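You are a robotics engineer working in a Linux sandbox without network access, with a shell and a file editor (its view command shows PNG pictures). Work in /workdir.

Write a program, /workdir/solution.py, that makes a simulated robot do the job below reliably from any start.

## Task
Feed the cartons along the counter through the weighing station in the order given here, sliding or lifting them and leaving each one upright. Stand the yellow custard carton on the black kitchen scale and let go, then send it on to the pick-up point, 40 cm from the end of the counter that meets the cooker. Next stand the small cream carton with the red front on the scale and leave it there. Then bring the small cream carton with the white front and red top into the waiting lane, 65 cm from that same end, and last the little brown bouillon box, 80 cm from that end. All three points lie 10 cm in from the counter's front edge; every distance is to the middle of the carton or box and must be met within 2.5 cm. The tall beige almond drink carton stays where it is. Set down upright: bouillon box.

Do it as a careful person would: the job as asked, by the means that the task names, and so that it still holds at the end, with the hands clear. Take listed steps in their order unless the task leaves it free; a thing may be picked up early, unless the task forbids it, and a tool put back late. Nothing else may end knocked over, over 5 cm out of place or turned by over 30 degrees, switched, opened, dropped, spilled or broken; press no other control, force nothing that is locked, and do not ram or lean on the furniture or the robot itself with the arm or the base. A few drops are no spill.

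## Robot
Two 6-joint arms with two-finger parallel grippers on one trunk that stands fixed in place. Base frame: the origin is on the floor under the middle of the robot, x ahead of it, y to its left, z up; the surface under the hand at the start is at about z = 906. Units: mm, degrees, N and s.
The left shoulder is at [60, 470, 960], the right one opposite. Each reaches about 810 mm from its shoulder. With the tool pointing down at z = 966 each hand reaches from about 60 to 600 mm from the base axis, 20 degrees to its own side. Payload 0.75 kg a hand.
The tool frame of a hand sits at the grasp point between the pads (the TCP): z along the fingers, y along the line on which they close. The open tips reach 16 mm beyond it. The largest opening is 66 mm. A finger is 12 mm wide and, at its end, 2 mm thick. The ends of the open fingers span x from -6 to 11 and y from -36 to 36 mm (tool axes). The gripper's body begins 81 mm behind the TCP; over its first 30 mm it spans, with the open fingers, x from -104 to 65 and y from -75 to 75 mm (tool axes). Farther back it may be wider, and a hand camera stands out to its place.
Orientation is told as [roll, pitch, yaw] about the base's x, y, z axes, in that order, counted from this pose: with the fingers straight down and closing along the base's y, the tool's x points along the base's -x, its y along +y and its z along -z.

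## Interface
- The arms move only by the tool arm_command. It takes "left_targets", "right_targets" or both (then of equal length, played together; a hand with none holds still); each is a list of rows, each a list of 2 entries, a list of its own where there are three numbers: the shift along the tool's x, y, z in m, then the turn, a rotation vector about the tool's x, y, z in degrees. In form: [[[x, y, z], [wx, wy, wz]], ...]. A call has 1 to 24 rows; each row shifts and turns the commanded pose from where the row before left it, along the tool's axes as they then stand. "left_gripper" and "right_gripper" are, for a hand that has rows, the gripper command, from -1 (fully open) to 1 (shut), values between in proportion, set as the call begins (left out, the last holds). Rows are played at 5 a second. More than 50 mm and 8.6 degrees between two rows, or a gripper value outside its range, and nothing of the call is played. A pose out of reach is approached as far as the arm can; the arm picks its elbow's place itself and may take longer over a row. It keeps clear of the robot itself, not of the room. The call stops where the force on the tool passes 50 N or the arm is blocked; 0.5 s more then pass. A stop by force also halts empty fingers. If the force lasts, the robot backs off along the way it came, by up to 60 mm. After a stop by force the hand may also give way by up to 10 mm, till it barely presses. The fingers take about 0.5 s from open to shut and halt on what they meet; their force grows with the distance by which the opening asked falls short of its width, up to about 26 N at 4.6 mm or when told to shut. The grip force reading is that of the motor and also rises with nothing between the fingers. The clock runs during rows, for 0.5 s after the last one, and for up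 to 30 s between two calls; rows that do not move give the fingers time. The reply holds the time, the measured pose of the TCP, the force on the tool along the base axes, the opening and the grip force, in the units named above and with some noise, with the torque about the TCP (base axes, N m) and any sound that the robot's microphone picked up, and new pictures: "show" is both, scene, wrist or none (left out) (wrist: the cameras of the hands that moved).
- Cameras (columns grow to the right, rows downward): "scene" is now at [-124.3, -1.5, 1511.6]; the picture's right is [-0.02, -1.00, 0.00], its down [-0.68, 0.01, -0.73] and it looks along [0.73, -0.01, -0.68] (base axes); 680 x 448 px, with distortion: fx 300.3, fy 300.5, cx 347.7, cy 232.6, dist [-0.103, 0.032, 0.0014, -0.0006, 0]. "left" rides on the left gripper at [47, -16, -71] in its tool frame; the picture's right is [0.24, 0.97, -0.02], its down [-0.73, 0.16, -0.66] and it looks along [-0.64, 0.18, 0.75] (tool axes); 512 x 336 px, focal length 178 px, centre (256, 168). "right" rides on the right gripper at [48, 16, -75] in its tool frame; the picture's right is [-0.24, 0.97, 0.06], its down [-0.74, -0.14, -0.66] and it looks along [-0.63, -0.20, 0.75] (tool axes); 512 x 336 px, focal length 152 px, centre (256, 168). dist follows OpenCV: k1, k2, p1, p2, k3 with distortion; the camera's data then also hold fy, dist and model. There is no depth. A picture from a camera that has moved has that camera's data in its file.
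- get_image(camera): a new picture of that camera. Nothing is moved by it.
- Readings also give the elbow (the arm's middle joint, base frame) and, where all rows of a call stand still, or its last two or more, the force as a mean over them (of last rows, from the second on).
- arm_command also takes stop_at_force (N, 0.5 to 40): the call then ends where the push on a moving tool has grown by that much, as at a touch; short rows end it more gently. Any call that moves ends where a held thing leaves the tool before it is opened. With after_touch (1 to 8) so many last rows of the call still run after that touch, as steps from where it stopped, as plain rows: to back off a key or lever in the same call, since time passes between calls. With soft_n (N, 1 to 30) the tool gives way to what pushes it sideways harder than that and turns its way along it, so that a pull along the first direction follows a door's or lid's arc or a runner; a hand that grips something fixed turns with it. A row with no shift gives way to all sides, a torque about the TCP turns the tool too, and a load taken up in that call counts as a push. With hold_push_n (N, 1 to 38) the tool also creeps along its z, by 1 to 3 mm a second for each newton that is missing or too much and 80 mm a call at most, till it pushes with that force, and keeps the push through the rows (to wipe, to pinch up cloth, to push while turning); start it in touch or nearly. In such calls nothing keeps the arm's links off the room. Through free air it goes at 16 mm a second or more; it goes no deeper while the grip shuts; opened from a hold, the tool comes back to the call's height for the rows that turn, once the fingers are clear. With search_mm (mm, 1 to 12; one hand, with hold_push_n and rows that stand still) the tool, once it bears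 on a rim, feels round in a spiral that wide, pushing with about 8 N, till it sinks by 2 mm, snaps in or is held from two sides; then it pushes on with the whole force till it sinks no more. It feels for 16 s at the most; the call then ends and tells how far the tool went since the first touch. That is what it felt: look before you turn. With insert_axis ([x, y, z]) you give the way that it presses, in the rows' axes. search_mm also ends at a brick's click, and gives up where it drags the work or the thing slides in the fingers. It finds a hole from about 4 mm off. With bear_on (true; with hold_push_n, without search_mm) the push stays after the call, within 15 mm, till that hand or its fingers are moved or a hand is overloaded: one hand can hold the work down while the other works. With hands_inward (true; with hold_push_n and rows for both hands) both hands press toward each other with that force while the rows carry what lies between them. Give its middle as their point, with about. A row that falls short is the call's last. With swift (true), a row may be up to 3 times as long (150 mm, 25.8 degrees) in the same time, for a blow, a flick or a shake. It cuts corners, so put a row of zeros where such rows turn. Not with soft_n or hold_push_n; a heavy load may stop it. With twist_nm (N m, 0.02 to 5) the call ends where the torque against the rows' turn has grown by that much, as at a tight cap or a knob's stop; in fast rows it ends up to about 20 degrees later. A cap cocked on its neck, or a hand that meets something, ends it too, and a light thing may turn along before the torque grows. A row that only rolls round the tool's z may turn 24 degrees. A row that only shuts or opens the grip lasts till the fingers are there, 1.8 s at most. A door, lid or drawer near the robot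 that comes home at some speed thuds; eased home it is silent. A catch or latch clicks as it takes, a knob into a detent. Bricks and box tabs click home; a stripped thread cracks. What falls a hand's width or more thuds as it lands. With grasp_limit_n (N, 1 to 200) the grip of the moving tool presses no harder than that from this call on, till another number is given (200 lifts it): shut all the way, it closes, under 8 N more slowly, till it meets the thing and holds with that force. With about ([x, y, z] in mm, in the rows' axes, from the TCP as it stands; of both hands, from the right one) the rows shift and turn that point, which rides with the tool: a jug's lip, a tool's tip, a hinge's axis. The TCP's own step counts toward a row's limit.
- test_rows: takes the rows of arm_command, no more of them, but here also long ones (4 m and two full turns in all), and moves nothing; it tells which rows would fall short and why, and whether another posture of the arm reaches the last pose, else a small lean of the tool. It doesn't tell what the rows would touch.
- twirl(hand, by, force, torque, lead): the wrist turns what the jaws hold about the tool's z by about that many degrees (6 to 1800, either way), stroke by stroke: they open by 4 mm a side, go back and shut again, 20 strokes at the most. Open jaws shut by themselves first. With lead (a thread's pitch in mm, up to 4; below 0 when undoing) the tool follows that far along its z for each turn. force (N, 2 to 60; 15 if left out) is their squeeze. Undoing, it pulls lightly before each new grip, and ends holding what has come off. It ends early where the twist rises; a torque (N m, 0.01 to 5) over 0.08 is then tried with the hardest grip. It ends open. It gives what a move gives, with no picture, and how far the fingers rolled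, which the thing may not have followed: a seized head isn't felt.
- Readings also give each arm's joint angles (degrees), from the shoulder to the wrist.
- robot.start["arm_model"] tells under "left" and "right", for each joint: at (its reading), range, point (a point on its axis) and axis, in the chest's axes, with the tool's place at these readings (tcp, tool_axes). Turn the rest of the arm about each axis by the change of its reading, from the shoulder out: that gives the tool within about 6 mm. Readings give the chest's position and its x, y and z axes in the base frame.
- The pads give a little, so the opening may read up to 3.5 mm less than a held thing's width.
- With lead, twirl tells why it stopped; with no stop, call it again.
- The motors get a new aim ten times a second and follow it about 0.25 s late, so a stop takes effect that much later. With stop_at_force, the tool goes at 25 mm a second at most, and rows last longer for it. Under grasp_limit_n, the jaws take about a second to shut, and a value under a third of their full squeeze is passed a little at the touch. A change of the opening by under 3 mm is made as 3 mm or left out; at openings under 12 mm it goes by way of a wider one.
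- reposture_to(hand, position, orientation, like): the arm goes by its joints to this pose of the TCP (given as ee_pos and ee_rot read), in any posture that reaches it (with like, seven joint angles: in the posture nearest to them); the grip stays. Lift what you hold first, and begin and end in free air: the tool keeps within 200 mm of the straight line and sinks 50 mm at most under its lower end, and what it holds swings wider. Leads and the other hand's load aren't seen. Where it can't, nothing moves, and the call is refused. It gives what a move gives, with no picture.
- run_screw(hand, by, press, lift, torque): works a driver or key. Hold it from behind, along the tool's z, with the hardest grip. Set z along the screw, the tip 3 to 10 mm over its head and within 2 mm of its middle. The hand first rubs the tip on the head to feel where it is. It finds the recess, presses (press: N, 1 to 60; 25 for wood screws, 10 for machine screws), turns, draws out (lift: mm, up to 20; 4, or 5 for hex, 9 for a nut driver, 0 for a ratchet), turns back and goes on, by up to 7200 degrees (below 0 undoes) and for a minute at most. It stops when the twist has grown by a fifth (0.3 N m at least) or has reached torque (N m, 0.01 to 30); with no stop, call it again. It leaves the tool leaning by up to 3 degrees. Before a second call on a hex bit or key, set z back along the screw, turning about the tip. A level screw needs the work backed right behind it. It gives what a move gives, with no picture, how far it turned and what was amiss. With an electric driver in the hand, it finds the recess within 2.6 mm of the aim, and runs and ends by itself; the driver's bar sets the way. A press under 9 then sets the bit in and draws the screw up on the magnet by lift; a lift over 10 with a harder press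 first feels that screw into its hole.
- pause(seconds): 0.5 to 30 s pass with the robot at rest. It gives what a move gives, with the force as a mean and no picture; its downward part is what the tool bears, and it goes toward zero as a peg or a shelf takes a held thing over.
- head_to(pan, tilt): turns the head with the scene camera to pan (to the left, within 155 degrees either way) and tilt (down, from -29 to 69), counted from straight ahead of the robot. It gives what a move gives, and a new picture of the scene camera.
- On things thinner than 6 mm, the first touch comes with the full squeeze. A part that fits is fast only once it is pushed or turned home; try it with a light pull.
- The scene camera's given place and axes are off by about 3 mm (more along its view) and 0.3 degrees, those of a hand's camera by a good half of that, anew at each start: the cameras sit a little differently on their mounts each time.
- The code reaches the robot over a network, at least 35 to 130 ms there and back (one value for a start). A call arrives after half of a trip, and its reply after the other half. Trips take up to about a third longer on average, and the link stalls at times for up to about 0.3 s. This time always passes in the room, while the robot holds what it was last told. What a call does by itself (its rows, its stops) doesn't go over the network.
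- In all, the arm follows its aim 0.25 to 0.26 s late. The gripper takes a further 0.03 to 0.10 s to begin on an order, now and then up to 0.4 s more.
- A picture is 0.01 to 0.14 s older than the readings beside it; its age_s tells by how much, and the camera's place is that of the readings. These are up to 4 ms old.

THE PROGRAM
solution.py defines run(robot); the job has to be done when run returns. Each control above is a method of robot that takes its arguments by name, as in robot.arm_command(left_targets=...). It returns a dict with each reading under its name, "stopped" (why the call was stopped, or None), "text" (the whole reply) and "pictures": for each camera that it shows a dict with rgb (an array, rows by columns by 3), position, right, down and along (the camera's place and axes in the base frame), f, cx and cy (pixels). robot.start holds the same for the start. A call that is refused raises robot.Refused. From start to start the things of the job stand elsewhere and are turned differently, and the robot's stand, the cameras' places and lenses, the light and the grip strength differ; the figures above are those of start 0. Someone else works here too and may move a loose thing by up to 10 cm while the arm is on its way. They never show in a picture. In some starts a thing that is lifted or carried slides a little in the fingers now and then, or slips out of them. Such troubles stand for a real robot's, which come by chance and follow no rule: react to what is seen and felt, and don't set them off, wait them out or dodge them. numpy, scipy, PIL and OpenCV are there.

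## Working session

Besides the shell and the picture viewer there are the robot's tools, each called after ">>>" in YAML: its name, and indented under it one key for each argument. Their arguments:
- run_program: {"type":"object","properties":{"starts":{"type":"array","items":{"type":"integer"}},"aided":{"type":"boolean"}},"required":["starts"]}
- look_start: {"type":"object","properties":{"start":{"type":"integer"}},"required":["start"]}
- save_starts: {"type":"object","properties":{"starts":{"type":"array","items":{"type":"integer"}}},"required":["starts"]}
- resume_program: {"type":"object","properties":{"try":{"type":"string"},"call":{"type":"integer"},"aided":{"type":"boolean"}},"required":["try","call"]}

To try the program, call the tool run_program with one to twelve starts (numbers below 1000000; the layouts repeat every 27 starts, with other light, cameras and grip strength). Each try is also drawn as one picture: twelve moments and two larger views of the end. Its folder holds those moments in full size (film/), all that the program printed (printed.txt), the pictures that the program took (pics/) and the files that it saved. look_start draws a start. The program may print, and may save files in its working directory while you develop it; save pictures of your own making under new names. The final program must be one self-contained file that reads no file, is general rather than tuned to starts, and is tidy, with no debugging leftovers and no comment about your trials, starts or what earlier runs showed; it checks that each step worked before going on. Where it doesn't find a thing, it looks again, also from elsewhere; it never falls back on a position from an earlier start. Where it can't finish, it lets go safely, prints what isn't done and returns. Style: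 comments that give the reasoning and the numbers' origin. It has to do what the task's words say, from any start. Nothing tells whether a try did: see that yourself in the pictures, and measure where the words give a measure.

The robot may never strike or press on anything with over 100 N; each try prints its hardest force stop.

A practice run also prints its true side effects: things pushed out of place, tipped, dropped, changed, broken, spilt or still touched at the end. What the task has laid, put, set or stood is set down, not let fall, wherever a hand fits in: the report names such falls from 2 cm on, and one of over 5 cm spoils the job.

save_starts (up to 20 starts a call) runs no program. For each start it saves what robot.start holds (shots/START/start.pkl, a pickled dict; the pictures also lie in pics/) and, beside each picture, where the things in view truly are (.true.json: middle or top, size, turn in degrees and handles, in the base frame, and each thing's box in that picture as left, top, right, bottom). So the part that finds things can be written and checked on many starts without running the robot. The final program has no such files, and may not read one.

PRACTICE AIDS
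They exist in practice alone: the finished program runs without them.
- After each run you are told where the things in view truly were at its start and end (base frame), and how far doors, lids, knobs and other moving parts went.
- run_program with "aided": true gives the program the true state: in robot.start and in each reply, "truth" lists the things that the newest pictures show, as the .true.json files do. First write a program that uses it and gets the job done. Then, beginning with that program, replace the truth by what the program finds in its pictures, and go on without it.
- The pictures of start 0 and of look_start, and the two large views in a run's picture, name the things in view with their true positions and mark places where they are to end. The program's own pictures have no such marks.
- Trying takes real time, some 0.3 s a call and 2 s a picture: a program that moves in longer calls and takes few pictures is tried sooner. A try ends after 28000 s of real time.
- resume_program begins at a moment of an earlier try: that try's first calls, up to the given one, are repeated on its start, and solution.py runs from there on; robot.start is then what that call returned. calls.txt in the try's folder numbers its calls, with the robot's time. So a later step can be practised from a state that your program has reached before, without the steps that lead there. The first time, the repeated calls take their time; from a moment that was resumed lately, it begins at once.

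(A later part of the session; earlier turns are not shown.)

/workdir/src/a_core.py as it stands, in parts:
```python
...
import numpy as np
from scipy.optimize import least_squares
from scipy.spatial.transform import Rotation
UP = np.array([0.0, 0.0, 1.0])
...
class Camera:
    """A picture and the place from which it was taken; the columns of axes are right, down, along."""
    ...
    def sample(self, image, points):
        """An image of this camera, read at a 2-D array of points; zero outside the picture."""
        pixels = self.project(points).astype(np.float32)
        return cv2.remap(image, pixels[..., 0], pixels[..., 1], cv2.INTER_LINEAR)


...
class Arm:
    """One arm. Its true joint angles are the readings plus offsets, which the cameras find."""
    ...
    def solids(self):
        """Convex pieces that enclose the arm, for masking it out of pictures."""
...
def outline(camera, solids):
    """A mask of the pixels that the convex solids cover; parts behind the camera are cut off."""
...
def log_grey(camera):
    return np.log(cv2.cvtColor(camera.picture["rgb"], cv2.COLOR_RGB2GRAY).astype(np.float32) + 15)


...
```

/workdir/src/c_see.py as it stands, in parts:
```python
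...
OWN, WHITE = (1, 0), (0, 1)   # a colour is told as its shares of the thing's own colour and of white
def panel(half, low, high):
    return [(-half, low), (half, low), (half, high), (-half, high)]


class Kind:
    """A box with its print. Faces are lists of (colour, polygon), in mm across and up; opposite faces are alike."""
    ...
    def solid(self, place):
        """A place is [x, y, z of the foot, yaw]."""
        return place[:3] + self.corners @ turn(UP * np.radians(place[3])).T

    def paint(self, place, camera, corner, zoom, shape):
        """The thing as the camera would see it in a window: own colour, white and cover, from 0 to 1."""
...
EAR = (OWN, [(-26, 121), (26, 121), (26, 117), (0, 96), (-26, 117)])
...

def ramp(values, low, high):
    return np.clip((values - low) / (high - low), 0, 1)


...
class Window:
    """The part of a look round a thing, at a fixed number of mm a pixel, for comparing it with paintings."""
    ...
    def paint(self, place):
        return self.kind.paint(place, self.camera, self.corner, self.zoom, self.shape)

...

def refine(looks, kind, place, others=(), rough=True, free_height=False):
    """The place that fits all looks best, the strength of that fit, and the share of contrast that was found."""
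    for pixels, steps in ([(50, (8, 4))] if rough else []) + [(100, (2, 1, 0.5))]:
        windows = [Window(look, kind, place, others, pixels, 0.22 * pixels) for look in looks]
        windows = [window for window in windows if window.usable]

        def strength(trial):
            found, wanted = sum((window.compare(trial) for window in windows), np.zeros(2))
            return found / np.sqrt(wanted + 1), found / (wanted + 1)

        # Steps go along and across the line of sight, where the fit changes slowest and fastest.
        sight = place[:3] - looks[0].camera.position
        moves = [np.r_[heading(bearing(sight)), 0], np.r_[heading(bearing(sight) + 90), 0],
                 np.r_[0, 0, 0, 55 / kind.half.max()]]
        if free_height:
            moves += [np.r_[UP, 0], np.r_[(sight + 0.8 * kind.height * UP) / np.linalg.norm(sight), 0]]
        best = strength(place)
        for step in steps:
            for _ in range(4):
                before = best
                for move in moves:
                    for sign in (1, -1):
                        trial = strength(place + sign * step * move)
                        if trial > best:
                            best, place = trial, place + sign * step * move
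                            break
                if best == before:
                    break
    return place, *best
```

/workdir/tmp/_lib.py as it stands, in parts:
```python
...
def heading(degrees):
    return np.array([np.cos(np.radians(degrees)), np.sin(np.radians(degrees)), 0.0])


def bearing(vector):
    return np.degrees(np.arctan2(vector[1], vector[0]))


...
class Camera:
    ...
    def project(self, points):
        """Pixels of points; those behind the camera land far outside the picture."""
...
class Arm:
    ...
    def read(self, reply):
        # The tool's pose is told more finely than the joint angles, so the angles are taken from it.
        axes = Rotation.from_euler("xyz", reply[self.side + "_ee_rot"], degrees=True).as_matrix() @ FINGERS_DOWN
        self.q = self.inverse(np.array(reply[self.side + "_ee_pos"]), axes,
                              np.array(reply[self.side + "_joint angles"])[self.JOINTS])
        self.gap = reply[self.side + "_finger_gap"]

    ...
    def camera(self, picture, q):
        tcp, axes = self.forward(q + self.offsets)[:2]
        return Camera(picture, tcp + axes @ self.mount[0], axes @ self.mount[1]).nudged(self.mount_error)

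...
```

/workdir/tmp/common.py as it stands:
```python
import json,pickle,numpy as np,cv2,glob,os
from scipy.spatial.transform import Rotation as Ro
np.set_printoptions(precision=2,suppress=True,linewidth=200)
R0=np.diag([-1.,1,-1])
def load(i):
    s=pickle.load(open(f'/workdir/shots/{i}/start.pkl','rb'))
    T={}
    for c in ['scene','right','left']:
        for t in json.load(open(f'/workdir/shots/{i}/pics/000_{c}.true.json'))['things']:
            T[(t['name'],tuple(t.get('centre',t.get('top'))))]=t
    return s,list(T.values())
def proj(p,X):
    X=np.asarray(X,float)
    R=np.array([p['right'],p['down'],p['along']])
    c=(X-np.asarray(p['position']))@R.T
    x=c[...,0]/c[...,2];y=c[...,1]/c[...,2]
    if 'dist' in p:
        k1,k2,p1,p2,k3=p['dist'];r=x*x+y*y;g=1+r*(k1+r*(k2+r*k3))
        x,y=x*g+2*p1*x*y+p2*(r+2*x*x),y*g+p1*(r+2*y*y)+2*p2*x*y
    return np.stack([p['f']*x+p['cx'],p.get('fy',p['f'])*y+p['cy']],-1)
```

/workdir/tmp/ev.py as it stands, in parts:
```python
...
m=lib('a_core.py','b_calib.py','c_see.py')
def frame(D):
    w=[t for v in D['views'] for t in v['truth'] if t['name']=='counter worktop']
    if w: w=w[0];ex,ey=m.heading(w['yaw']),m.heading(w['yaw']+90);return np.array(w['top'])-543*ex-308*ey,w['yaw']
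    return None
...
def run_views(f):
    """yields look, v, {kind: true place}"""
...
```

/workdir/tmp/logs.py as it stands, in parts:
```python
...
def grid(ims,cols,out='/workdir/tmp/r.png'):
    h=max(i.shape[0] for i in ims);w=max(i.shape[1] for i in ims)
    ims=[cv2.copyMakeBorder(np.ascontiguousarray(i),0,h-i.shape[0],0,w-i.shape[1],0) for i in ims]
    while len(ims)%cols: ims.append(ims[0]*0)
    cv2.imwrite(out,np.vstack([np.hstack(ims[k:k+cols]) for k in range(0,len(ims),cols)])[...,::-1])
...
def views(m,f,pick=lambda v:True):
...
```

View /workdir/tmp/r.png

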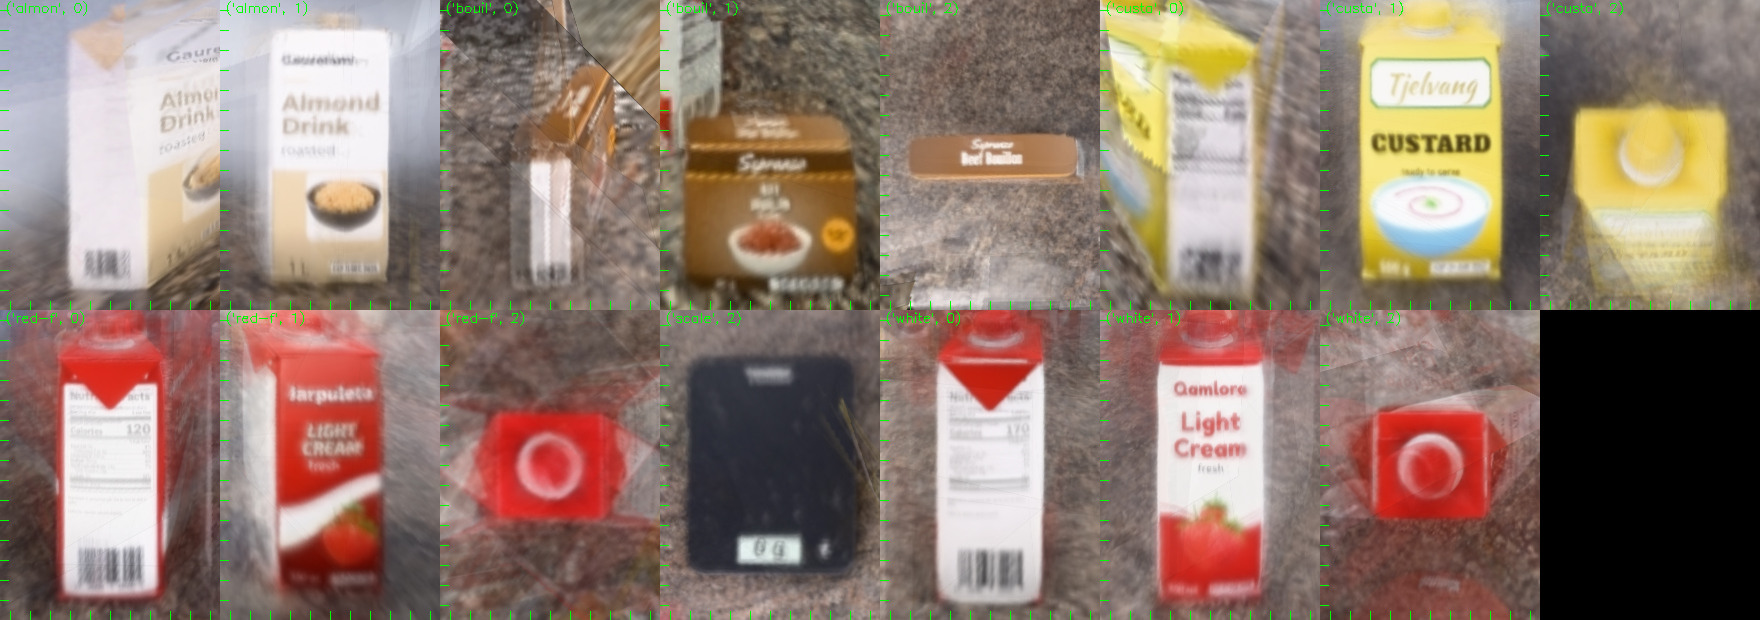

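```bash
cd /workdir && python3 - <<'E'
s=open('src/c_see.py').read()
a=s.index('EAR = ');b=s.index('def ramp')
s=s[:a]+'''EAR = (OWN, [(-26, 121), (26, 121), (0, 95)])
BARCODE = ((0, 0.4), panel(16, 6, 26))
CUSTARD = Kind("custard carton", "yellow", (70, 47, 122),
               [(OWN, panel(35, 1, 122)), ((0.1, 0.9), panel(29, 91, 114)), ((0.5, 0), panel(29, 66, 77)),
                ((0, 0.5), [(-12, 16), (12, 16), (29, 34), (-29, 34)]),
                (WHITE, [(-12, 30), (12, 30), (29, 40), (22, 51), (0, 55), (-22, 51), (-29, 40)])],
               [(WHITE, panel(23, 1, 122)), (OWN, [(-23, 122), (23, 122), (0, 99)]), BARCODE],
               [(OWN, panel(36, -23.5, 23.5))], capped=True)
RED_CREAM = Kind("red-fronted cream carton", "red", (52, 52, 121),
                 [(OWN, panel(26, 0, 121)), ((0.5, 0.3), panel(21, 100, 107)), ((0.5, 0.3), panel(14, 73, 88)),
                  (WHITE, [(-26, 25), (-12, 30), (8, 49), (26, 57), (26, 63), (8, 59), (-26, 46)])],
                 [(OWN, panel(26, 0, 121)), (WHITE, panel(22.5, 3, 108)), EAR, BARCODE],
                 [(OWN, panel(27, -26, 26))], capped=True)
WHITE_CREAM = Kind("white-fronted cream carton", "red", (52, 52, 121),
                   [(OWN, panel(26, 0, 121)), (WHITE, panel(26, 42, 119)), ((0.25, 0.65), panel(18, 69, 109))],
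                   [(WHITE, panel(26, 0, 121)), EAR, BARCODE],
                   [(OWN, panel(27, -26, 26))], capped=True)
BOUILLON = Kind("bouillon box", "brown", (86, 22, 71),
                [(OWN, panel(43, 3, 71)), ((0.3, 0.2), panel(18, 8, 32)), ((0.6, 0), panel(12, 36, 66))],
                [(OWN, panel(11, 3, 71)), (WHITE, panel(10, 3, 65))],
                [(OWN, panel(43, -11, 11)), ((0.3, 0.4), panel(15, -5, 8))])
SCALE = Kind("scale", "black", (170, 220, 18), [(OWN, panel(80, 8, 18))], [(OWN, panel(105, 8, 18))],
             [(OWN, panel(83, -107, 107)), ((0, 0.7), panel(32, -100, -70)), ((0.3, 0.1), panel(23, 83, 98))],
             period=360)
ALMOND = Kind("almond drink carton", "brown", (88, 60, 196),
              [(WHITE, panel(44, 0, 196)), ((0.4, 0.3), panel(44, 0, 90))], [(WHITE, panel(30, 0, 196))],
              [((0.3, 0.5), panel(44, -30, 30))])


'''+s[b:]
open('src/c_see.py','w').write(s)
E
cat > tmp/ev2.py <<'E'
from ev import *
import collections
R=collections.defaultdict(list);rng=np.random.default_rng(0);bad=[];caps=[]
for f in sorted(glob.glob(sys.argv[1] if len(sys.argv)>1 else 'data/*.pkl')):
    E=[]
    for look,v,P in run_views(f):
        if v['tag'] not in('clean','look','near','at','survey'): continue
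        for k,p in P.items():
            if v['tag'] in('look','near','at') and np.hypot(*(p[:2]-v['info']['centre'][:2]))>25: continue
            if v['tag'] in('look','near','at') and k is m.SCALE: continue
            others=[kk.solid(pp) for kk,pp in P.items() if kk is not k and kk is not m.SCALE]
            w=m.Window(look,k,p,others,50,10)
            if not w.usable or (w.paint(p)[...,2]*w.clear[...,0]).sum()<(600 if k is not m.BOUILLON else 300): continue
            p0=p+rng.normal(size=4)*[4,4,0,6];p0[2]+=v['level']-[t for t in v['truth'] if t['name']=='counter worktop'][0]['top'][2] if any(t['name']=='counter worktop' for t in v['truth']) else 0
            q,s,sh=m.refine([look],k,p0,others,free_height=v['tag'] in('near','at') and k.capped)
            E.append((k,v['tag'],m.bearing(p[:3]-look.camera.position),q-p,s,sh))
            if v['tag']=='near' and k.capped:
                c=look.camera;o=c.project(q[:3]+128*m.UP)-[40,30];im=cv2.warpAffine(c.picture['rgb'],np.c_[np.eye(2),-o]*3,(240,180),flags=cv2.INTER_CUBIC)
                e=cv2.Canny((k.paint(q,c,o,3,(240,180))*255).astype(np.uint8),100,200)>0;im[e]=(0,255,0);caps.append(im[::-1,::-1])
    off=np.mean([e[3][:3] for e in E if e[0].capped and e[1] in('look','near','survey')],0);print(f,off)
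    for k,tag,b,e,s,sh in E: x=e[:3]-off;R[k.name[:9],tag].append([x@m.heading(b),x@m.heading(b+90),x[2],e[3],s,100*sh])
for k in sorted(R):
    x=np.array(R[k]);print(k,len(x),'mean',x.mean(0),'sd',x.std(0)[:4],'max',abs(x).max(0)[:4],'min',x.min(0)[4:])
grid(caps[:24],8)
E
python3 tmp/ev2.py
```

```text
data/008_start12.pkl [-0.7 -0.1 -2.6]
data/008_start2.pkl [ 7.5 -1.2 -0.6]
data/008_start8.pkl [2.1 0.4 0. ]
data/009_start0.pkl [-1.1 -4.4 -1.2]
data/009_start1.pkl [ 5.7 -0.3 -2.7]
data/009_start5.pkl [-5.4 -0.4 -1. ]
data/009_start6.pkl [3.6 0.5 1.1]
('almond dr', 'survey') 3 mean [-2.7  0.8  0.   5.8 13.6 45.7] sd [5.1 3.7 0.  6.2] max [ 8.4  5.9  0.  14.5] min [10.1 33.4]
('bouillon ', 'clean') 6 mean [ 1.7  0.   0.  -0.9 25.1 60.4] sd [1.3 1.3 0.1 0.7] max [4.  2.7 0.2 2.2] min [21.5 52.2]
('bouillon ', 'look') 8 mean [ 1.7 -0.7  0.1 -0.4 23.2 67.9] sd [3.  2.2 0.1 0.6] max [9.4 3.2 0.2 1.3] min [17.2 48.3]
('bouillon ', 'near') 4 mean [-1.4 -1.8  0.1 -0.9 23.5 69. ] sd [1.9 2.1 0.1 0.1] max [4.6 3.8 0.2 1. ] min [18.9 56.5]
('bouillon ', 'survey') 12 mean [ 3.7  2.   0.   1.6 19.6 48.5] sd [4.9 4.2 0.1 3.4] max [15.  12.3  0.2  8.3] min [3. 7.]
('custard c', 'at') 14 mean [ 0.1  1.1 -0.7  0.4 29.9 70.3] sd [0.9 0.8 1.1 1.5] max [2.6 2.6 3.  3. ] min [16.4 36.1]
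('custard c', 'clean') 7 mean [ 0.   0.4  0.  -1.6 32.2 72.3] sd [0.7 1.1 0.1 1.8] max [1.1 2.7 0.2 5.5] min [23.  52.3]
('custard c', 'look') 22 mean [ 0.   0.2  0.1 -0.1 32.1 68.2] sd [1.4 0.8 0.1 2.4] max [3.1 1.8 0.2 6. ] min [20.2 40.4]
('custard c', 'near') 14 mean [ 0.2  0.8 -0.6 -0.2 33.  74.3] sd [1.2 1.  0.9 2.8] max [2.7 2.  2.4 5. ] min [26.4 51.8]
('custard c', 'survey') 27 mean [ 0.1  0.2  0.   1.  30.6 67.6] sd [1.7 1.4 0.1 1.9] max [5.7 3.6 0.2 4.2] min [19.2 47.8]
('red-front', 'at') 4 mean [-0.5 -0.  -0.4 -2.8 24.9 64.6] sd [4.6 2.4 1.2 5.8] max [ 6.5  3.6  2.3 11.5] min [21.2 60.3]
('red-front', 'clean') 7 mean [ 1.5  1.8  0.   2.1 23.  58. ] sd [1.7 2.2 0.1 5.4] max [ 3.2  6.2  0.2 14.3] min [19.  50.4]
('red-front', 'look') 8 mean [-1.3 -0.1  0.1 -1.2 31.3 72. ] sd [1.5 0.6 0.1 1.5] max [4.  1.  0.2 2.8] min [26.8 60.5]
('red-front', 'near') 4 mean [-2.3  0.1  0.7 -1.6 29.4 71.6] sd [1.6 0.5 0.8 1.1] max [4.  0.6 1.6 2.5] min [23.5 63.5]
('red-front', 'survey') 18 mean [-0.5  0.1  0.  -0.2 26.5 66.5] sd [2.  1.  0.1 2.2] max [6.4 2.9 0.2 5.3] min [21.1 55.9]
('scale', 'clean') 7 mean [ 0.7 -0.6  0.   0.2 21.9 67.2] sd [1.7 1.9 0.1 0.9] max [3.3 3.7 0.2 1.9] min [20.  60.8]
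('scale', 'survey') 26 mean [-1.2  0.   0.   0.1 22.3 70.8] sd [3.2 3.9 0.1 2.9] max [ 7.9 12.3  0.2  9.4] min [13.2 45.9]
('white-fro', 'at') 4 mean [-2.1 -0.9  0.1  4.1 24.4 67.8] sd [ 3.4  1.8  1.5 11.6] max [ 7.1  3.6  2.3 23.2] min [18.6 55.8]
('white-fro', 'clean') 7 mean [ 1.3  0.6  0.   0.4 25.3 66.2] sd [1.3 0.9 0.1 1.1] max [3.4 1.8 0.2 2.6] min [22.3 59.5]
('white-fro', 'look') 8 mean [ 1.2  0.   0.1  1.2 29.8 75.4] sd [1.5 1.  0.1 1.6] max [2.8 2.1 0.2 3.9] min [27.1 70.2]
('white-fro', 'near') 4 mean [-0.8  0.2  0.6  0.5 28.1 73.8] sd [1.5 0.3 1.3 1.8] max [2.4 0.4 1.9 2.6] min [25.7 67.3]
('white-fro', 'survey') 18 mean [ 1.1 -0.7  0.  -0.6 29.1 68.4] sd [2.6 2.8 0.1 2. ] max [10.  11.6  0.2  6.8] min [13.  52.7]
```

View /workdir/tmp/r.png

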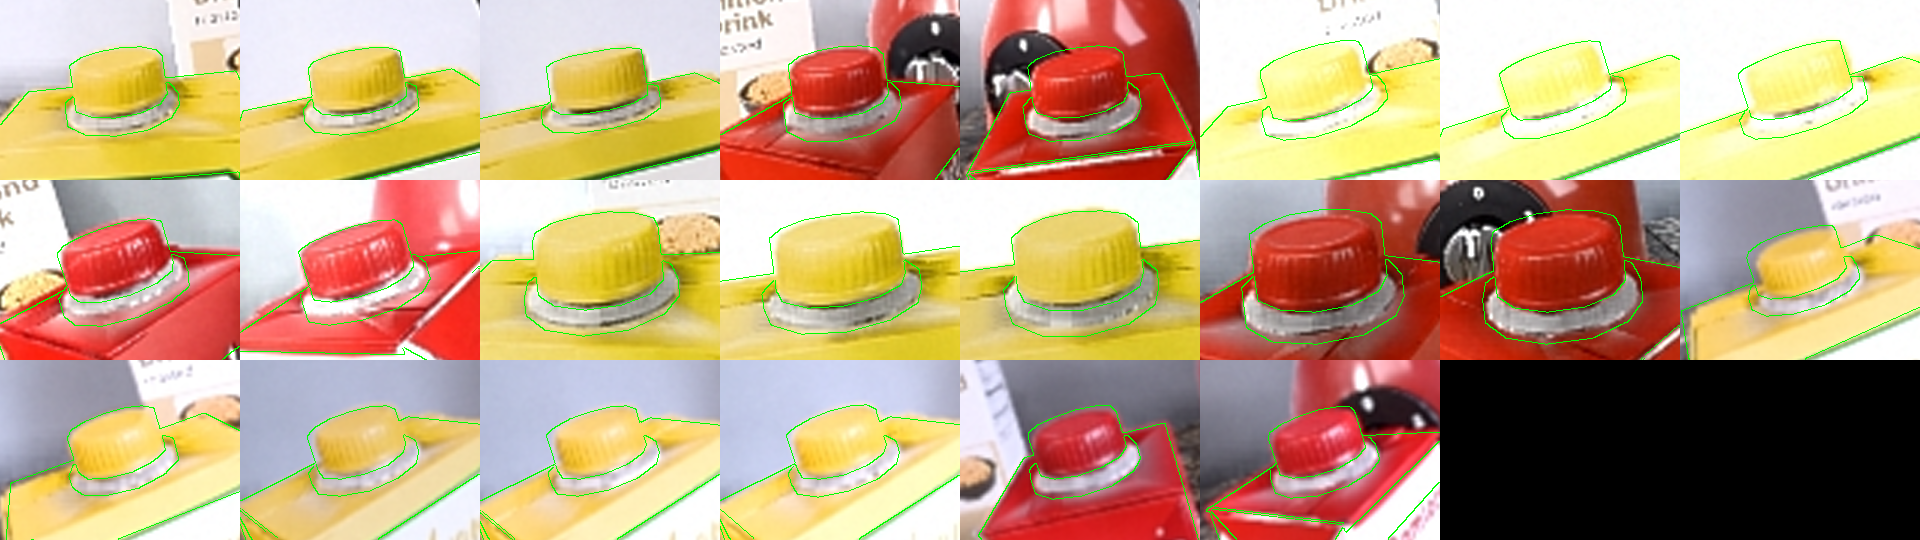

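```bash
cd /workdir && python3 - <<'E'
s=open('src/c_see.py').read()
a=s.index('def refine')
s=s[:a]+'''def refine(looks, kind, place, others=(), free_height=False):
    """The place that fits all looks best, the strength of that fit, and the share of contrast that was found."""
    free = [0, 1, 2, 3] if free_height else [0, 1, 3]
    for pixels, step in ((50, 10.0), (100, 3.0)):
        windows = [Window(look, kind, place, others, pixels, 0.22 * pixels) for look in looks]
        windows = [window for window in windows if window.usable]
        moves = step * np.diag([1, 1, 0.5, 55 / kind.half.max()])[free]

        def compare(amounts):
            return sum((window.compare(place + amounts @ moves) for window in windows), np.array([0.0, 1.0]))

        def weakness(amounts):
            found, wanted = compare(amounts)
            return -found / np.sqrt(wanted)

        simplex = np.vstack([np.zeros(len(free)), np.eye(len(free))])
        best = minimize(weakness, simplex[0], method="Nelder-Mead",
                        options=dict(initial_simplex=simplex, xatol=0.1, fatol=0.05, maxfev=120))
        found, wanted = compare(best.x)
        place = place + best.x @ moves
    return place, -best.fun, found / wanted


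class Counter:
    """The counter's frame: u runs from the cooker's end along the front edge, v in from that edge."""

    SLAB = 30.0   # the worktop's thickness; its lower edge is the one that stands out against the white doors

    def __init__(self, corner, yaw):
        self.corner, self.yaw = corner, yaw

    def point(self, u, v):
        return self.corner + np.multiply.outer(u, heading(self.yaw)) + np.multiply.outer(v, heading(self.yaw + 90))

    def measure(self, point):
        return np.array([(point[:3] - self.corner) @ heading(self.yaw + turned) for turned in (0, 90)])


def find_counter(camera, hidden, level):
    """The counter's frame from a scene picture, or None if its front edge or its end can't be made out."""
    grey = log_grey(camera)
    grain = np.abs(cv2.GaussianBlur(grey, (0, 0), 0.8) - cv2.GaussianBlur(grey, (0, 0), 2.5))
    speckled = ramp(cv2.medianBlur(grain, 5), 0.015, 0.04)
    stone = np.median(grey[(cv2.blur(speckled, (25, 25)) > 0.75) & (hidden == 0)])
    image = np.dstack([speckled, ramp(cv2.GaussianBlur(grey, (0, 0), 0.8), stone + 0.1, stone + 0.35), grey,
                       np.ones_like(grey)]) * (1 - hidden[..., None])

    def strip(frame, us, vs):
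        return cv2.split(camera.sample(image, frame.point(*np.meshgrid(us, vs, indexing="ij"))))

    # The front edge, roughly: the longest straight border between smooth bright doors and speckled stone.
    below = np.r_[camera.position[:2], level - Counter.SLAB]
    vs, lines = np.arange(200, 900, 4.0), []
    for yaw in np.arange(-160, -20, 1.0):
        stony, bright = strip(Counter(below, yaw), np.arange(-900, 900, 10.0), vs)[:2]
        doors = cv2.blur(bright * (1 - stony), (3, 1))
        votes = (doors[:, :-12] * cv2.blur(stony * (1 - 0.7 * bright), (9, 1))[:, 8:-4]).sum(0)
        lines.append((votes.max(), yaw, vs[votes.argmax() + 3]))
    votes, yaw, v = max(lines)
    if votes < 12:
        return None
    front = Counter(Counter(below, yaw).point(0, v), yaw)

    # Finely: a line through the steepest falls of brightness near it, one every 15 mm.
    us, vs = np.arange(-900, 900, 3.0), np.arange(-30, 31, 1.0)
    _, bright, shade, seen = (part.reshape(-1, 5, len(vs)).mean(1) for part in strip(front, us, vs))
    fall = np.exp(shade[:, :-6]) - np.exp(shade[:, 6:])
    good = (seen.min(1) > 0.99) & (bright[:, 10:22].mean(1) > 0.6) & (bright[:, 42:].mean(1) < 0.4)
    if good.sum() < 12:
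        return None
    us, edges = us[2::5][good], vs[3 + fall.argmax(1)][good]
    line = np.zeros(2)
    for tolerance in (6, 2):
        line = least_squares(lambda x: x[0] + x[1] * us / 500 - edges, line, loss="cauchy", f_scale=tolerance).x
    front = Counter(front.point(0, line[0]) + Counter.SLAB * UP, yaw + np.degrees(line[1] / 500))

    # The end: where the black cooker gives way to a long run of stone.
    us = np.arange(-1100, 300, 1.0)
    stony, _, shade, seen = strip(front, us, np.arange(15, 260, 3.0))
    weight = seen.sum(1) + 1e-6
    light = ramp(shade.sum(1) / weight, stone - 0.9, stone - 0.1)
    stony = stony.sum(1) / weight
    steps = [(light[k:k + 30].mean() - light[k - 30:k].mean() + light[k:k + 6].mean() - light[k - 6:k].mean())
             * stony[k:k + 200].mean() * (weight[k - 20:k + 20].min() > 25) for k in range(30, len(us) - 200)]
    if max(steps) < 0.3:
        return None
    return Counter(front.point(us[30 + np.argmax(steps)], 0), front.yaw)
'''
open('src/c_see.py','w').write(s)
s=open('src/a_core.py').read().replace('import least_squares','import least_squares, minimize');open('src/a_core.py','w').write(s)
E
cat > tmp/ev5.py <<'E'
from ev import *
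from common import load
E=[]
def test(name,c,hid,level,o,yaw):
    t=time.time();F=m.find_counter(c,hid,level)
    if F is None: print(name,'NONE');return
    T=m.Counter(o,yaw);e=[T.measure(F.point(u,100))-[u,100] for u in(400,800)];E.append(np.r_[e[0],e[1],F.yaw-yaw])
    if abs(E[-1]).max()>9: print(name,E[-1],round(time.time()-t,2))
for i in list(range(30))+[54,1000,1001]:
    s,T=load(i);w=[t for t in T if t['name']=='counter worktop']
    class R: start=s
    A=[m.Arm(R,x) for x in('left','right')];c=m.Camera(s['pictures']['scene']);hid=m.outline(c,A[0].solids()+A[1].solids())
    if not w: F=m.find_counter(c,hid,910);print(i,F and (F.corner,F.yaw));continue
    w=w[0];test(i,c,hid,w['top'][2],np.array(w['top'])-543*m.heading(w['yaw'])-308*m.heading(w['yaw']+90),w['yaw'])
E=np.array(E);print(len(E),E.mean(0),E.std(0));E=[]
for f in sorted(glob.glob('data/*.pkl')):
    D=pickle.load(open(f,'rb'));F=frame(D)
    for c,mask,v in views(m,f,lambda v:v['tag']=='clean'):
        if F: test(f,c,mask,D['level'],*F);print(f,E[-1])
        else: F=m.find_counter(c,mask,910);print(f,F and (F.corner,F.yaw))
E
python3 tmp/ev5.py; python3 tmp/ev2.py | tail -21
```

```text
2 NONE
3 [-16.36   1.75 -16.36   2.8    0.15] 0.38
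4 [542.59   2.92 542.57  -1.45  -0.63] 0.37
5 [ 4.04  6.27  3.99 12.61  0.91] 0.35
7 [6.49 5.55 6.47 9.45 0.56] 0.35
8 (array([647.38, -81.28, 910.  ]), np.float64(-131.69060603756952))
13 (array([306.61, 497.82, 910.  ]), np.float64(-92.21046585566297))
28 [-9.79  0.06 -9.8  -1.31 -0.2 ] 0.35
29 [-404.34   10.33 -404.34    8.5    -0.26] 0.34
30 [ 4.66  1.27  4.65  0.71 -0.08] [123.54   3.81 123.53   5.05   0.34]
data/008_start12.pkl [-0.82 -1.29 -0.83 -2.46 -0.17]
data/008_start2.pkl [ 2.24  9.87  2.23  6.91 -0.42] 0.34
data/008_start2.pkl [ 2.24  9.87  2.23  6.91 -0.42]
data/008_start8.pkl (array([642.89, -79.29, 910.  ]), np.float64(-131.59843045711915))
data/009_start0.pkl [ 4.7  -0.45  4.69 -1.37 -0.13]
data/009_start1.pkl [ 1.37  7.45  1.36  5.72 -0.25]
data/009_start5.pkl [ 7.26 -5.7   7.24 -1.76  0.56]
data/009_start6.pkl [ 2.78  4.37  2.78  3.05 -0.19]
('bouillon ', 'clean') 6 mean [ 3.   0.1  0.1 -0.7 25.1 60.7] sd [2.1 1.8 0.1 0.8] max [6.5 3.  0.2 2. ] min [21.8 53.1]
('bouillon ', 'look') 8 mean [ 0.1 -0.8  0.1 -0.4 24.5 71.8] sd [0.9 1.8 0.1 0.7] max [2.2 3.1 0.2 2.1] min [19.8 58.5]
('bouillon ', 'near') 4 mean [-0.3 -0.8  0.1 -0.7 24.4 71.7] sd [0.9 1.9 0.1 0.4] max [1.3 2.4 0.2 1.2] min [21.5 63.7]
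('bouillon ', 'survey') 12 mean [ 2.9 -0.4  0.1  3.5 22.5 53.1] sd [5.6 5.  0.1 6.1] max [16.5  9.9  0.2 18. ] min [ 3.6 13.6]
('custard c', 'at') 14 mean [ 0.1  0.9 -0.8  0.5 30.2 70.9] sd [0.9 0.6 0.9 1.5] max [1.5 2.1 2.  3.2] min [16.6 36.3]
('custard c', 'clean') 7 mean [ 0.8  0.1  0.1 -1.6 32.2 72.4] sd [2.1 0.6 0.1 1.3] max [5.4 1.1 0.2 4.3] min [23.  52.9]
('custard c', 'look') 22 mean [-0.2  0.2  0.2 -0.1 32.3 68.6] sd [1.2 0.6 0.1 1.7] max [3.7 1.3 0.2 3.4] min [20.5 40.5]
('custard c', 'near') 14 mean [ 0.1  0.7 -0.6 -0.1 33.4 75. ] sd [1.  0.6 0.9 1.6] max [1.8 1.6 1.8 2.8] min [26.3 51.3]
('custard c', 'survey') 27 mean [-0.7 -0.4  0.1  1.7 30.6 67.7] sd [7.4 1.5 0.1 2.7] max [37.3  4.3  0.2  8.2] min [13.  45.2]
('red-front', 'at') 4 mean [ 1.   1.  -1.1  0.1 26.1 67. ] sd [3.4 1.5 0.8 3.4] max [6.  2.9 1.9 5. ] min [21.1 60.4]
('red-front', 'clean') 7 mean [ 1.6  1.   0.1  1.5 23.3 59. ] sd [1.1 1.  0.1 2.6] max [3.  2.2 0.2 6.3] min [20.5 52.4]
('red-front', 'look') 8 mean [-1.8 -0.2  0.1 -1.  31.5 72.8] sd [1.5 0.4 0.1 1.1] max [4.4 1.  0.2 2.2] min [26.6 60.5]
('red-front', 'near') 4 mean [ 0.9  1.1 -0.7  0.8 28.6 69.4] sd [3.9 1.1 1.5 2.3] max [6.8 2.7 2.4 3.8] min [23.1 55.1]
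('red-front', 'survey') 18 mean [-0.  -0.2  0.1  0.4 26.7 67.2] sd [1.9 0.8 0.1 1.7] max [3.9 1.6 0.2 4.8] min [20.9 56.6]
('scale', 'clean') 7 mean [ 1.3 -1.1  0.1  0.5 22.  67.2] sd [2.2 1.3 0.1 0.8] max [5.7 3.1 0.2 1.3] min [19.9 60.5]
('scale', 'survey') 26 mean [-1.1 -0.2  0.1  0.6 22.5 71.2] sd [2.8 3.8 0.1 1.9] max [ 8.2 13.2  0.2  5.6] min [13.4 47.9]
('white-fro', 'at') 4 mean [-0.4 -0.5 -0.5  0.5 26.5 72.7] sd [1.4 0.6 0.8 3. ] max [2.4 0.9 1.8 3.8] min [24.4 68.4]
('white-fro', 'clean') 7 mean [ 2.5  0.5  0.1  0.5 25.5 66.4] sd [1.8 1.  0.1 0.9] max [5.6 2.3 0.2 1.7] min [22.4 59.8]
('white-fro', 'look') 8 mean [ 0.6 -0.1  0.1  1.2 30.  75.7] sd [1.5 0.9 0.1 1. ] max [2.8 1.7 0.2 2.7] min [27.4 70.6]
('white-fro', 'near') 4 mean [-0.3 -0.3  0.2  0.8 28.4 74.7] sd [1.3 0.3 1.1 2.1] max [2.4 0.6 1.6 3.5] min [26.3 68.1]
('white-fro', 'survey') 18 mean [ 1.2 -0.1  0.1 -0.2 29.7 69.7] sd [1.9 1.2 0.1 1.2] max [7.5 2.7 0.2 2.9] min [17.4 55. ]
```

```bash
cd /workdir && cat > tmp/ev6.py <<'E'
from ev import *
from common import load
ims=[]
for i in [2,3,4,5,29,28]:
    s,T=load(i);w=[t for t in T if t['name']=='counter worktop'][0]
    class R: start=s
    A=[m.Arm(R,x) for x in('left','right')];c=m.Camera(s['pictures']['scene']);hid=m.outline(c,A[0].solids()+A[1].solids())
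    F=m.find_counter(c,hid,w['top'][2]);im=c.picture['rgb'].copy();im[hid>0]=im[hid>0]//2+[0,0,60]
    if F:
        for P in(F.point(np.arange(0,1000,20.),0),F.point(0,np.arange(0,500,20.))):
            for p in c.project(P): cv2.circle(im,tuple(p.round().astype(int)),1,(0,255,0),-1)
    ims.append(im)
grid(ims,3)
E
python3 tmp/ev6.py
```

```text
(no output)
```

View /workdir/tmp/r.png

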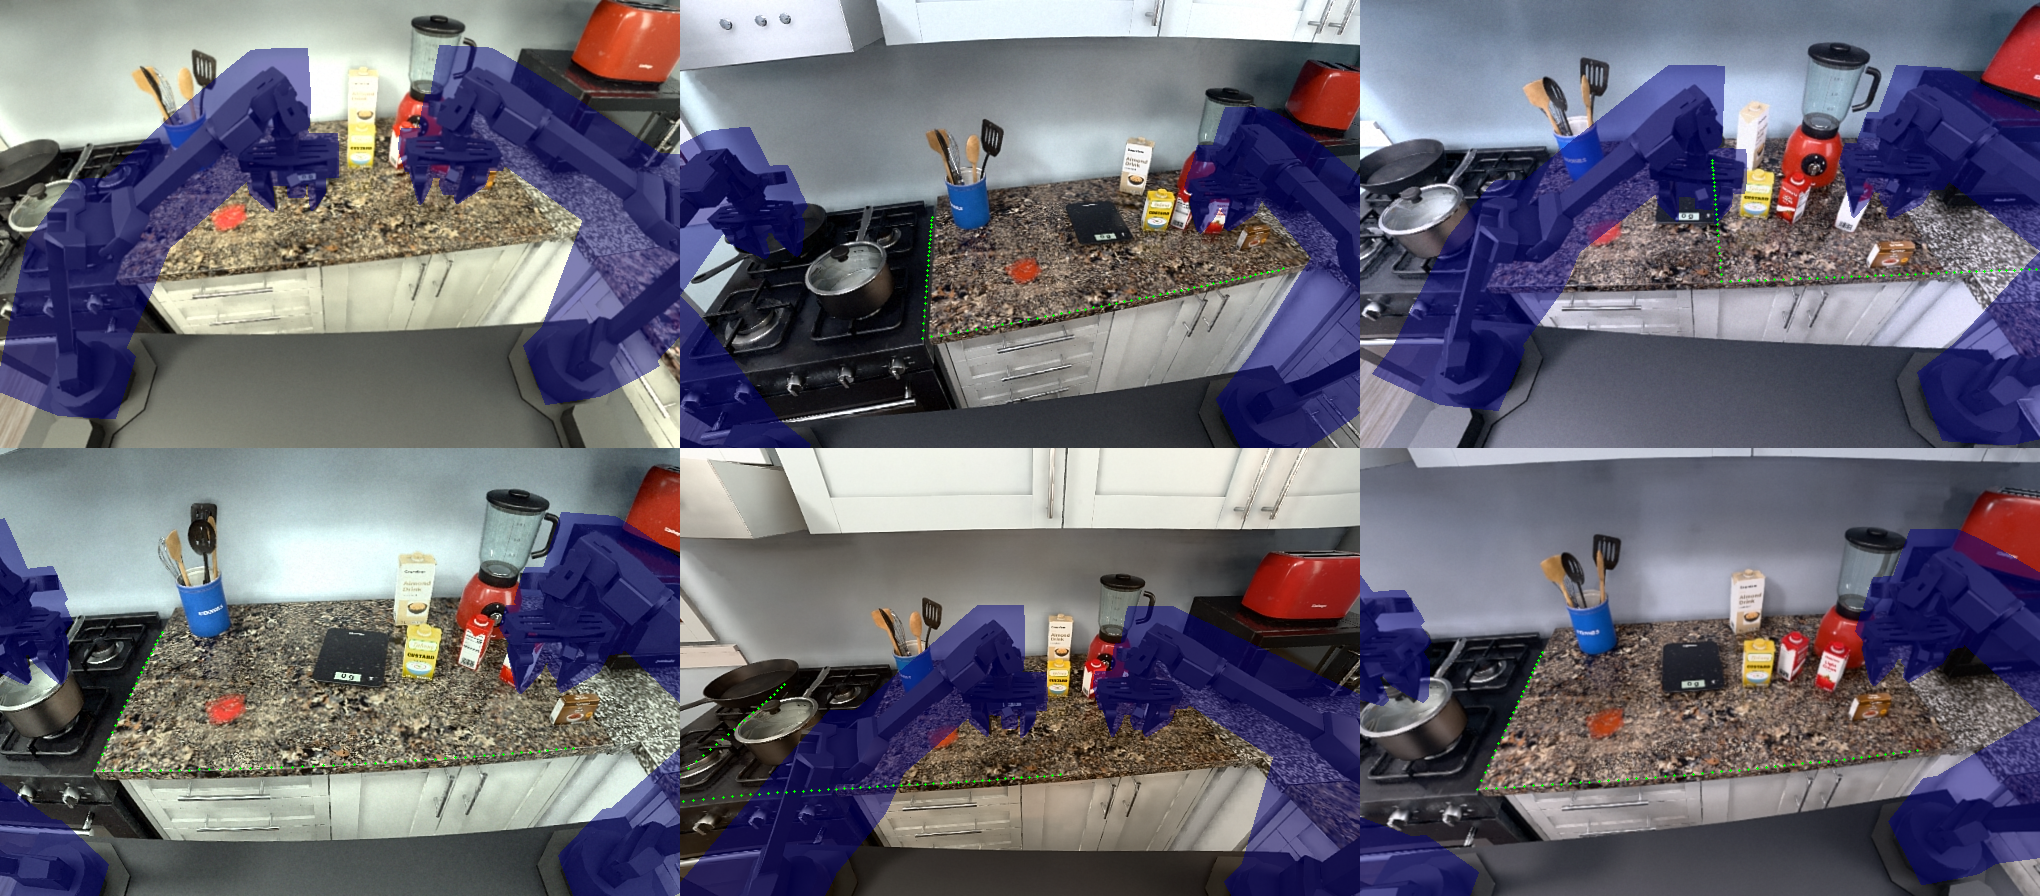

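```bash
cd /workdir && cat > tmp/ev7.py <<'E'
from ev import *
from common import load
ims=[]
for i in [0,1,3,5,6,7,9,19,21,22,25,26,27,28]:
    s,T=load(i);w=[t for t in T if t['name']=='counter worktop'][0];c=m.Camera(s['pictures']['scene'])
    F=m.Counter(np.array(w['top'])-543*m.heading(w['yaw'])-308*m.heading(w['yaw']+90),w['yaw'])
    im=c.sample(c.picture['rgb'],F.point(*np.meshgrid(np.arange(-70,60,.5),np.arange(260,-50,-1.))));im=(255*(im/255.)**.7).astype(np.uint8)
    im[::8,140]=(0,255,0);im[260,::8]=(0,255,0);cv2.putText(im,f"{i} cam u {F.measure(c.position)[0]:.0f}",(2,12),0,.45,(0,255,255));ims.append(im)
grid(ims,7)
E
python3 tmp/ev7.py
```

```text
(no output)
```

View /workdir/tmp/r.png

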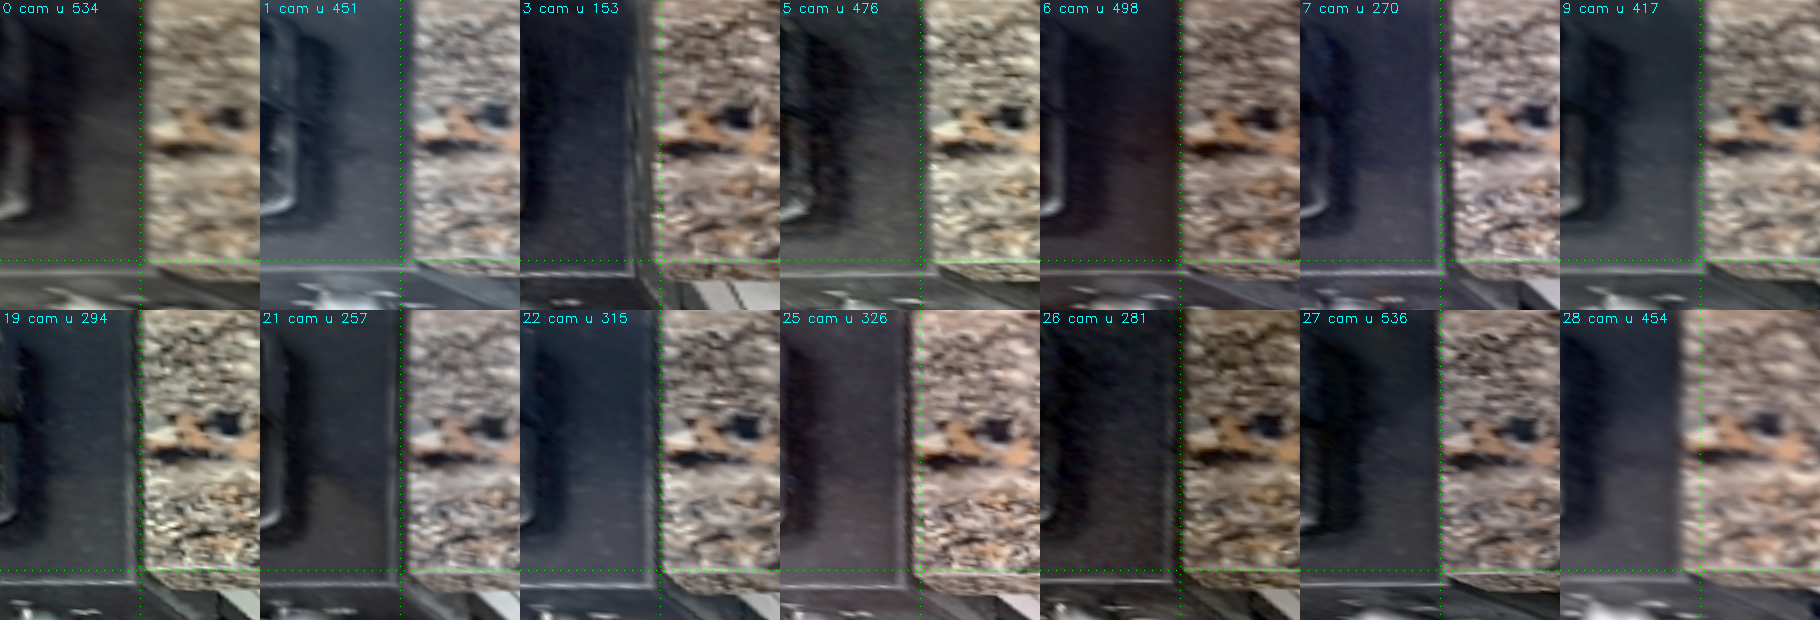

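```bash
cd /workdir && python3 - <<'E'
s=open('src/c_see.py').read()
a=s.index("    # The end: where")
s=s[:a]+'''    # The end: where the black cooker gives way to a long run of stone, no farther right than the first door.
    us = np.arange(-1100, us[0] + 60, 1.0)
    stony, _, shade, seen = strip(front, np.r_[us, us[-1] + np.arange(1, 201)], np.arange(15, 260, 3.0))
    weight = seen.sum(1) + 1e-6
    light = ramp(shade.sum(1) / weight, stone - 0.45, stone - 0.05)
    stony = light * stony.sum(1) / weight
    steps = [(light[k:k + 25].mean() - light[k - 25:k].mean() + light[k:k + 5].mean() - light[k - 5:k].mean())
             * np.sqrt(stony[k:k + 200].mean()) * (weight[k - 20:k + 20].min() > 25) for k in range(30, len(us))]
    if max(steps, default=0) < 0.8:
        return None
    return Counter(front.point(us[30 + np.argmax(steps)], 0), front.yaw)
'''
s=s.replace("    if max(steps, default","    print(round(max(steps),2),end=' ')\n    if max(steps, default")
open('src/c_see.py','w').write(s)
E
python3 tmp/ev5.py; sed -i "/print(round(max(steps),2)/d" src/c_see.py
cat > tmp/ev8.py <<'E'
from ev import *
import collections
rng=np.random.default_rng(0);R=collections.defaultdict(list);t0=time.time();n=0
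for f in sorted(glob.glob('data/009*.pkl')):
    for look,v,P in run_views(f):
        if v['tag'] not in('look','near'): continue
        for k,p in P.items():
            if np.hypot(*(p[:2]-v['info']['centre'][:2]))>25 or k is m.SCALE: continue
            others=[kk.solid(pp) for kk,pp in P.items() if kk is not k and kk is not m.SCALE]
            X=[m.refine([look],k,p+rng.normal(size=4)*[6,6,0,8],others,free_height=v['tag']=='near' and k.capped) for _ in range(6)];n+=6
            b=max(X,key=lambda x:x[1]);R[k.name[:6],v['tag']]+=[[np.hypot(*(x[0]-b[0])[:2]),b[1]-x[1]] for x in X if x is not b]
for k in sorted(R): x=np.array(R[k]);print(k,np.percentile(x[:,0],[50,90,100]),np.percentile(x[:,1],[50,90,100]))
print((time.time()-t0)/n)
E
python3 tmp/ev8.py
```

```text
1.84 1.81 0.23 2 NONE
1.52 0.55 4 NONE
1.88 5 [ 5.04  6.29  4.99 12.62  0.91] 0.35
1.89 1.9 7 [7.49 5.56 7.47 9.46 0.56] 0.37
1.87 8 (array([646.72, -82.03, 910.  ]), np.float64(-131.69060603756952))
1.8 1.85 1.83 1.87 1.89 13 (array([306.57, 496.82, 910.  ]), np.float64(-92.21046585566297))
1.89 1.89 1.88 1.84 0.36 18 NONE
1.91 1.88 1.89 1.83 1.88 1.92 1.6 1.82 1.79 1.0 28 [-12.79   0.07 -12.8   -1.3   -0.2 ] 0.35
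0.82 29 [-395.34   10.29 -395.34    8.46   -0.26] 0.38
1.91 1.82 1.87 28 [-13.03   1.14 -13.04   0.61  -0.08] [73.68  3.92 73.68  5.13  0.32]
1.86 data/008_start12.pkl [ 0.18 -1.3   0.17 -2.47 -0.17]
1.69 data/008_start2.pkl [ 3.24  9.86  3.23  6.9  -0.42] 0.4
data/008_start2.pkl [ 3.24  9.86  3.23  6.9  -0.42]
1.88 data/008_start8.pkl (array([642.23, -80.03, 910.  ]), np.float64(-131.59843045711915))
1.86 data/009_start0.pkl [ 5.7  -0.45  5.69 -1.38 -0.13]
1.84 data/009_start1.pkl [ 2.37  7.45  2.36  5.71 -0.25]
1.88 data/009_start5.pkl [ 8.26 -5.69  8.24 -1.75  0.56]
1.89 data/009_start6.pkl [ 3.78  4.37  3.78  3.04 -0.19]
('bouill', 'look') [ 0.3  0.7 25.9] [ 0.1  0.2 21.4]
('bouill', 'near') [ 0.1 22.1 23.1] [ 0.1 15.2 22.9]
('custar', 'look') [ 0.4  0.8 20.2] [ 0.2  0.4 26.9]
('custar', 'near') [ 0.4  1.2 24.3] [ 0.3  0.9 30.6]
('red-fr', 'look') [0.3 1.5 2.5] [0.2 0.7 0.9]
('red-fr', 'near') [ 0.9 14.3 19.2] [0.6 2.9 3.7]
('white-', 'look') [0.4 1.  1.6] [0.2 0.4 0.6]
('white-', 'near') [0.6 1.6 1.9] [0.3 0.7 1.1]
0.03754972197391369
```

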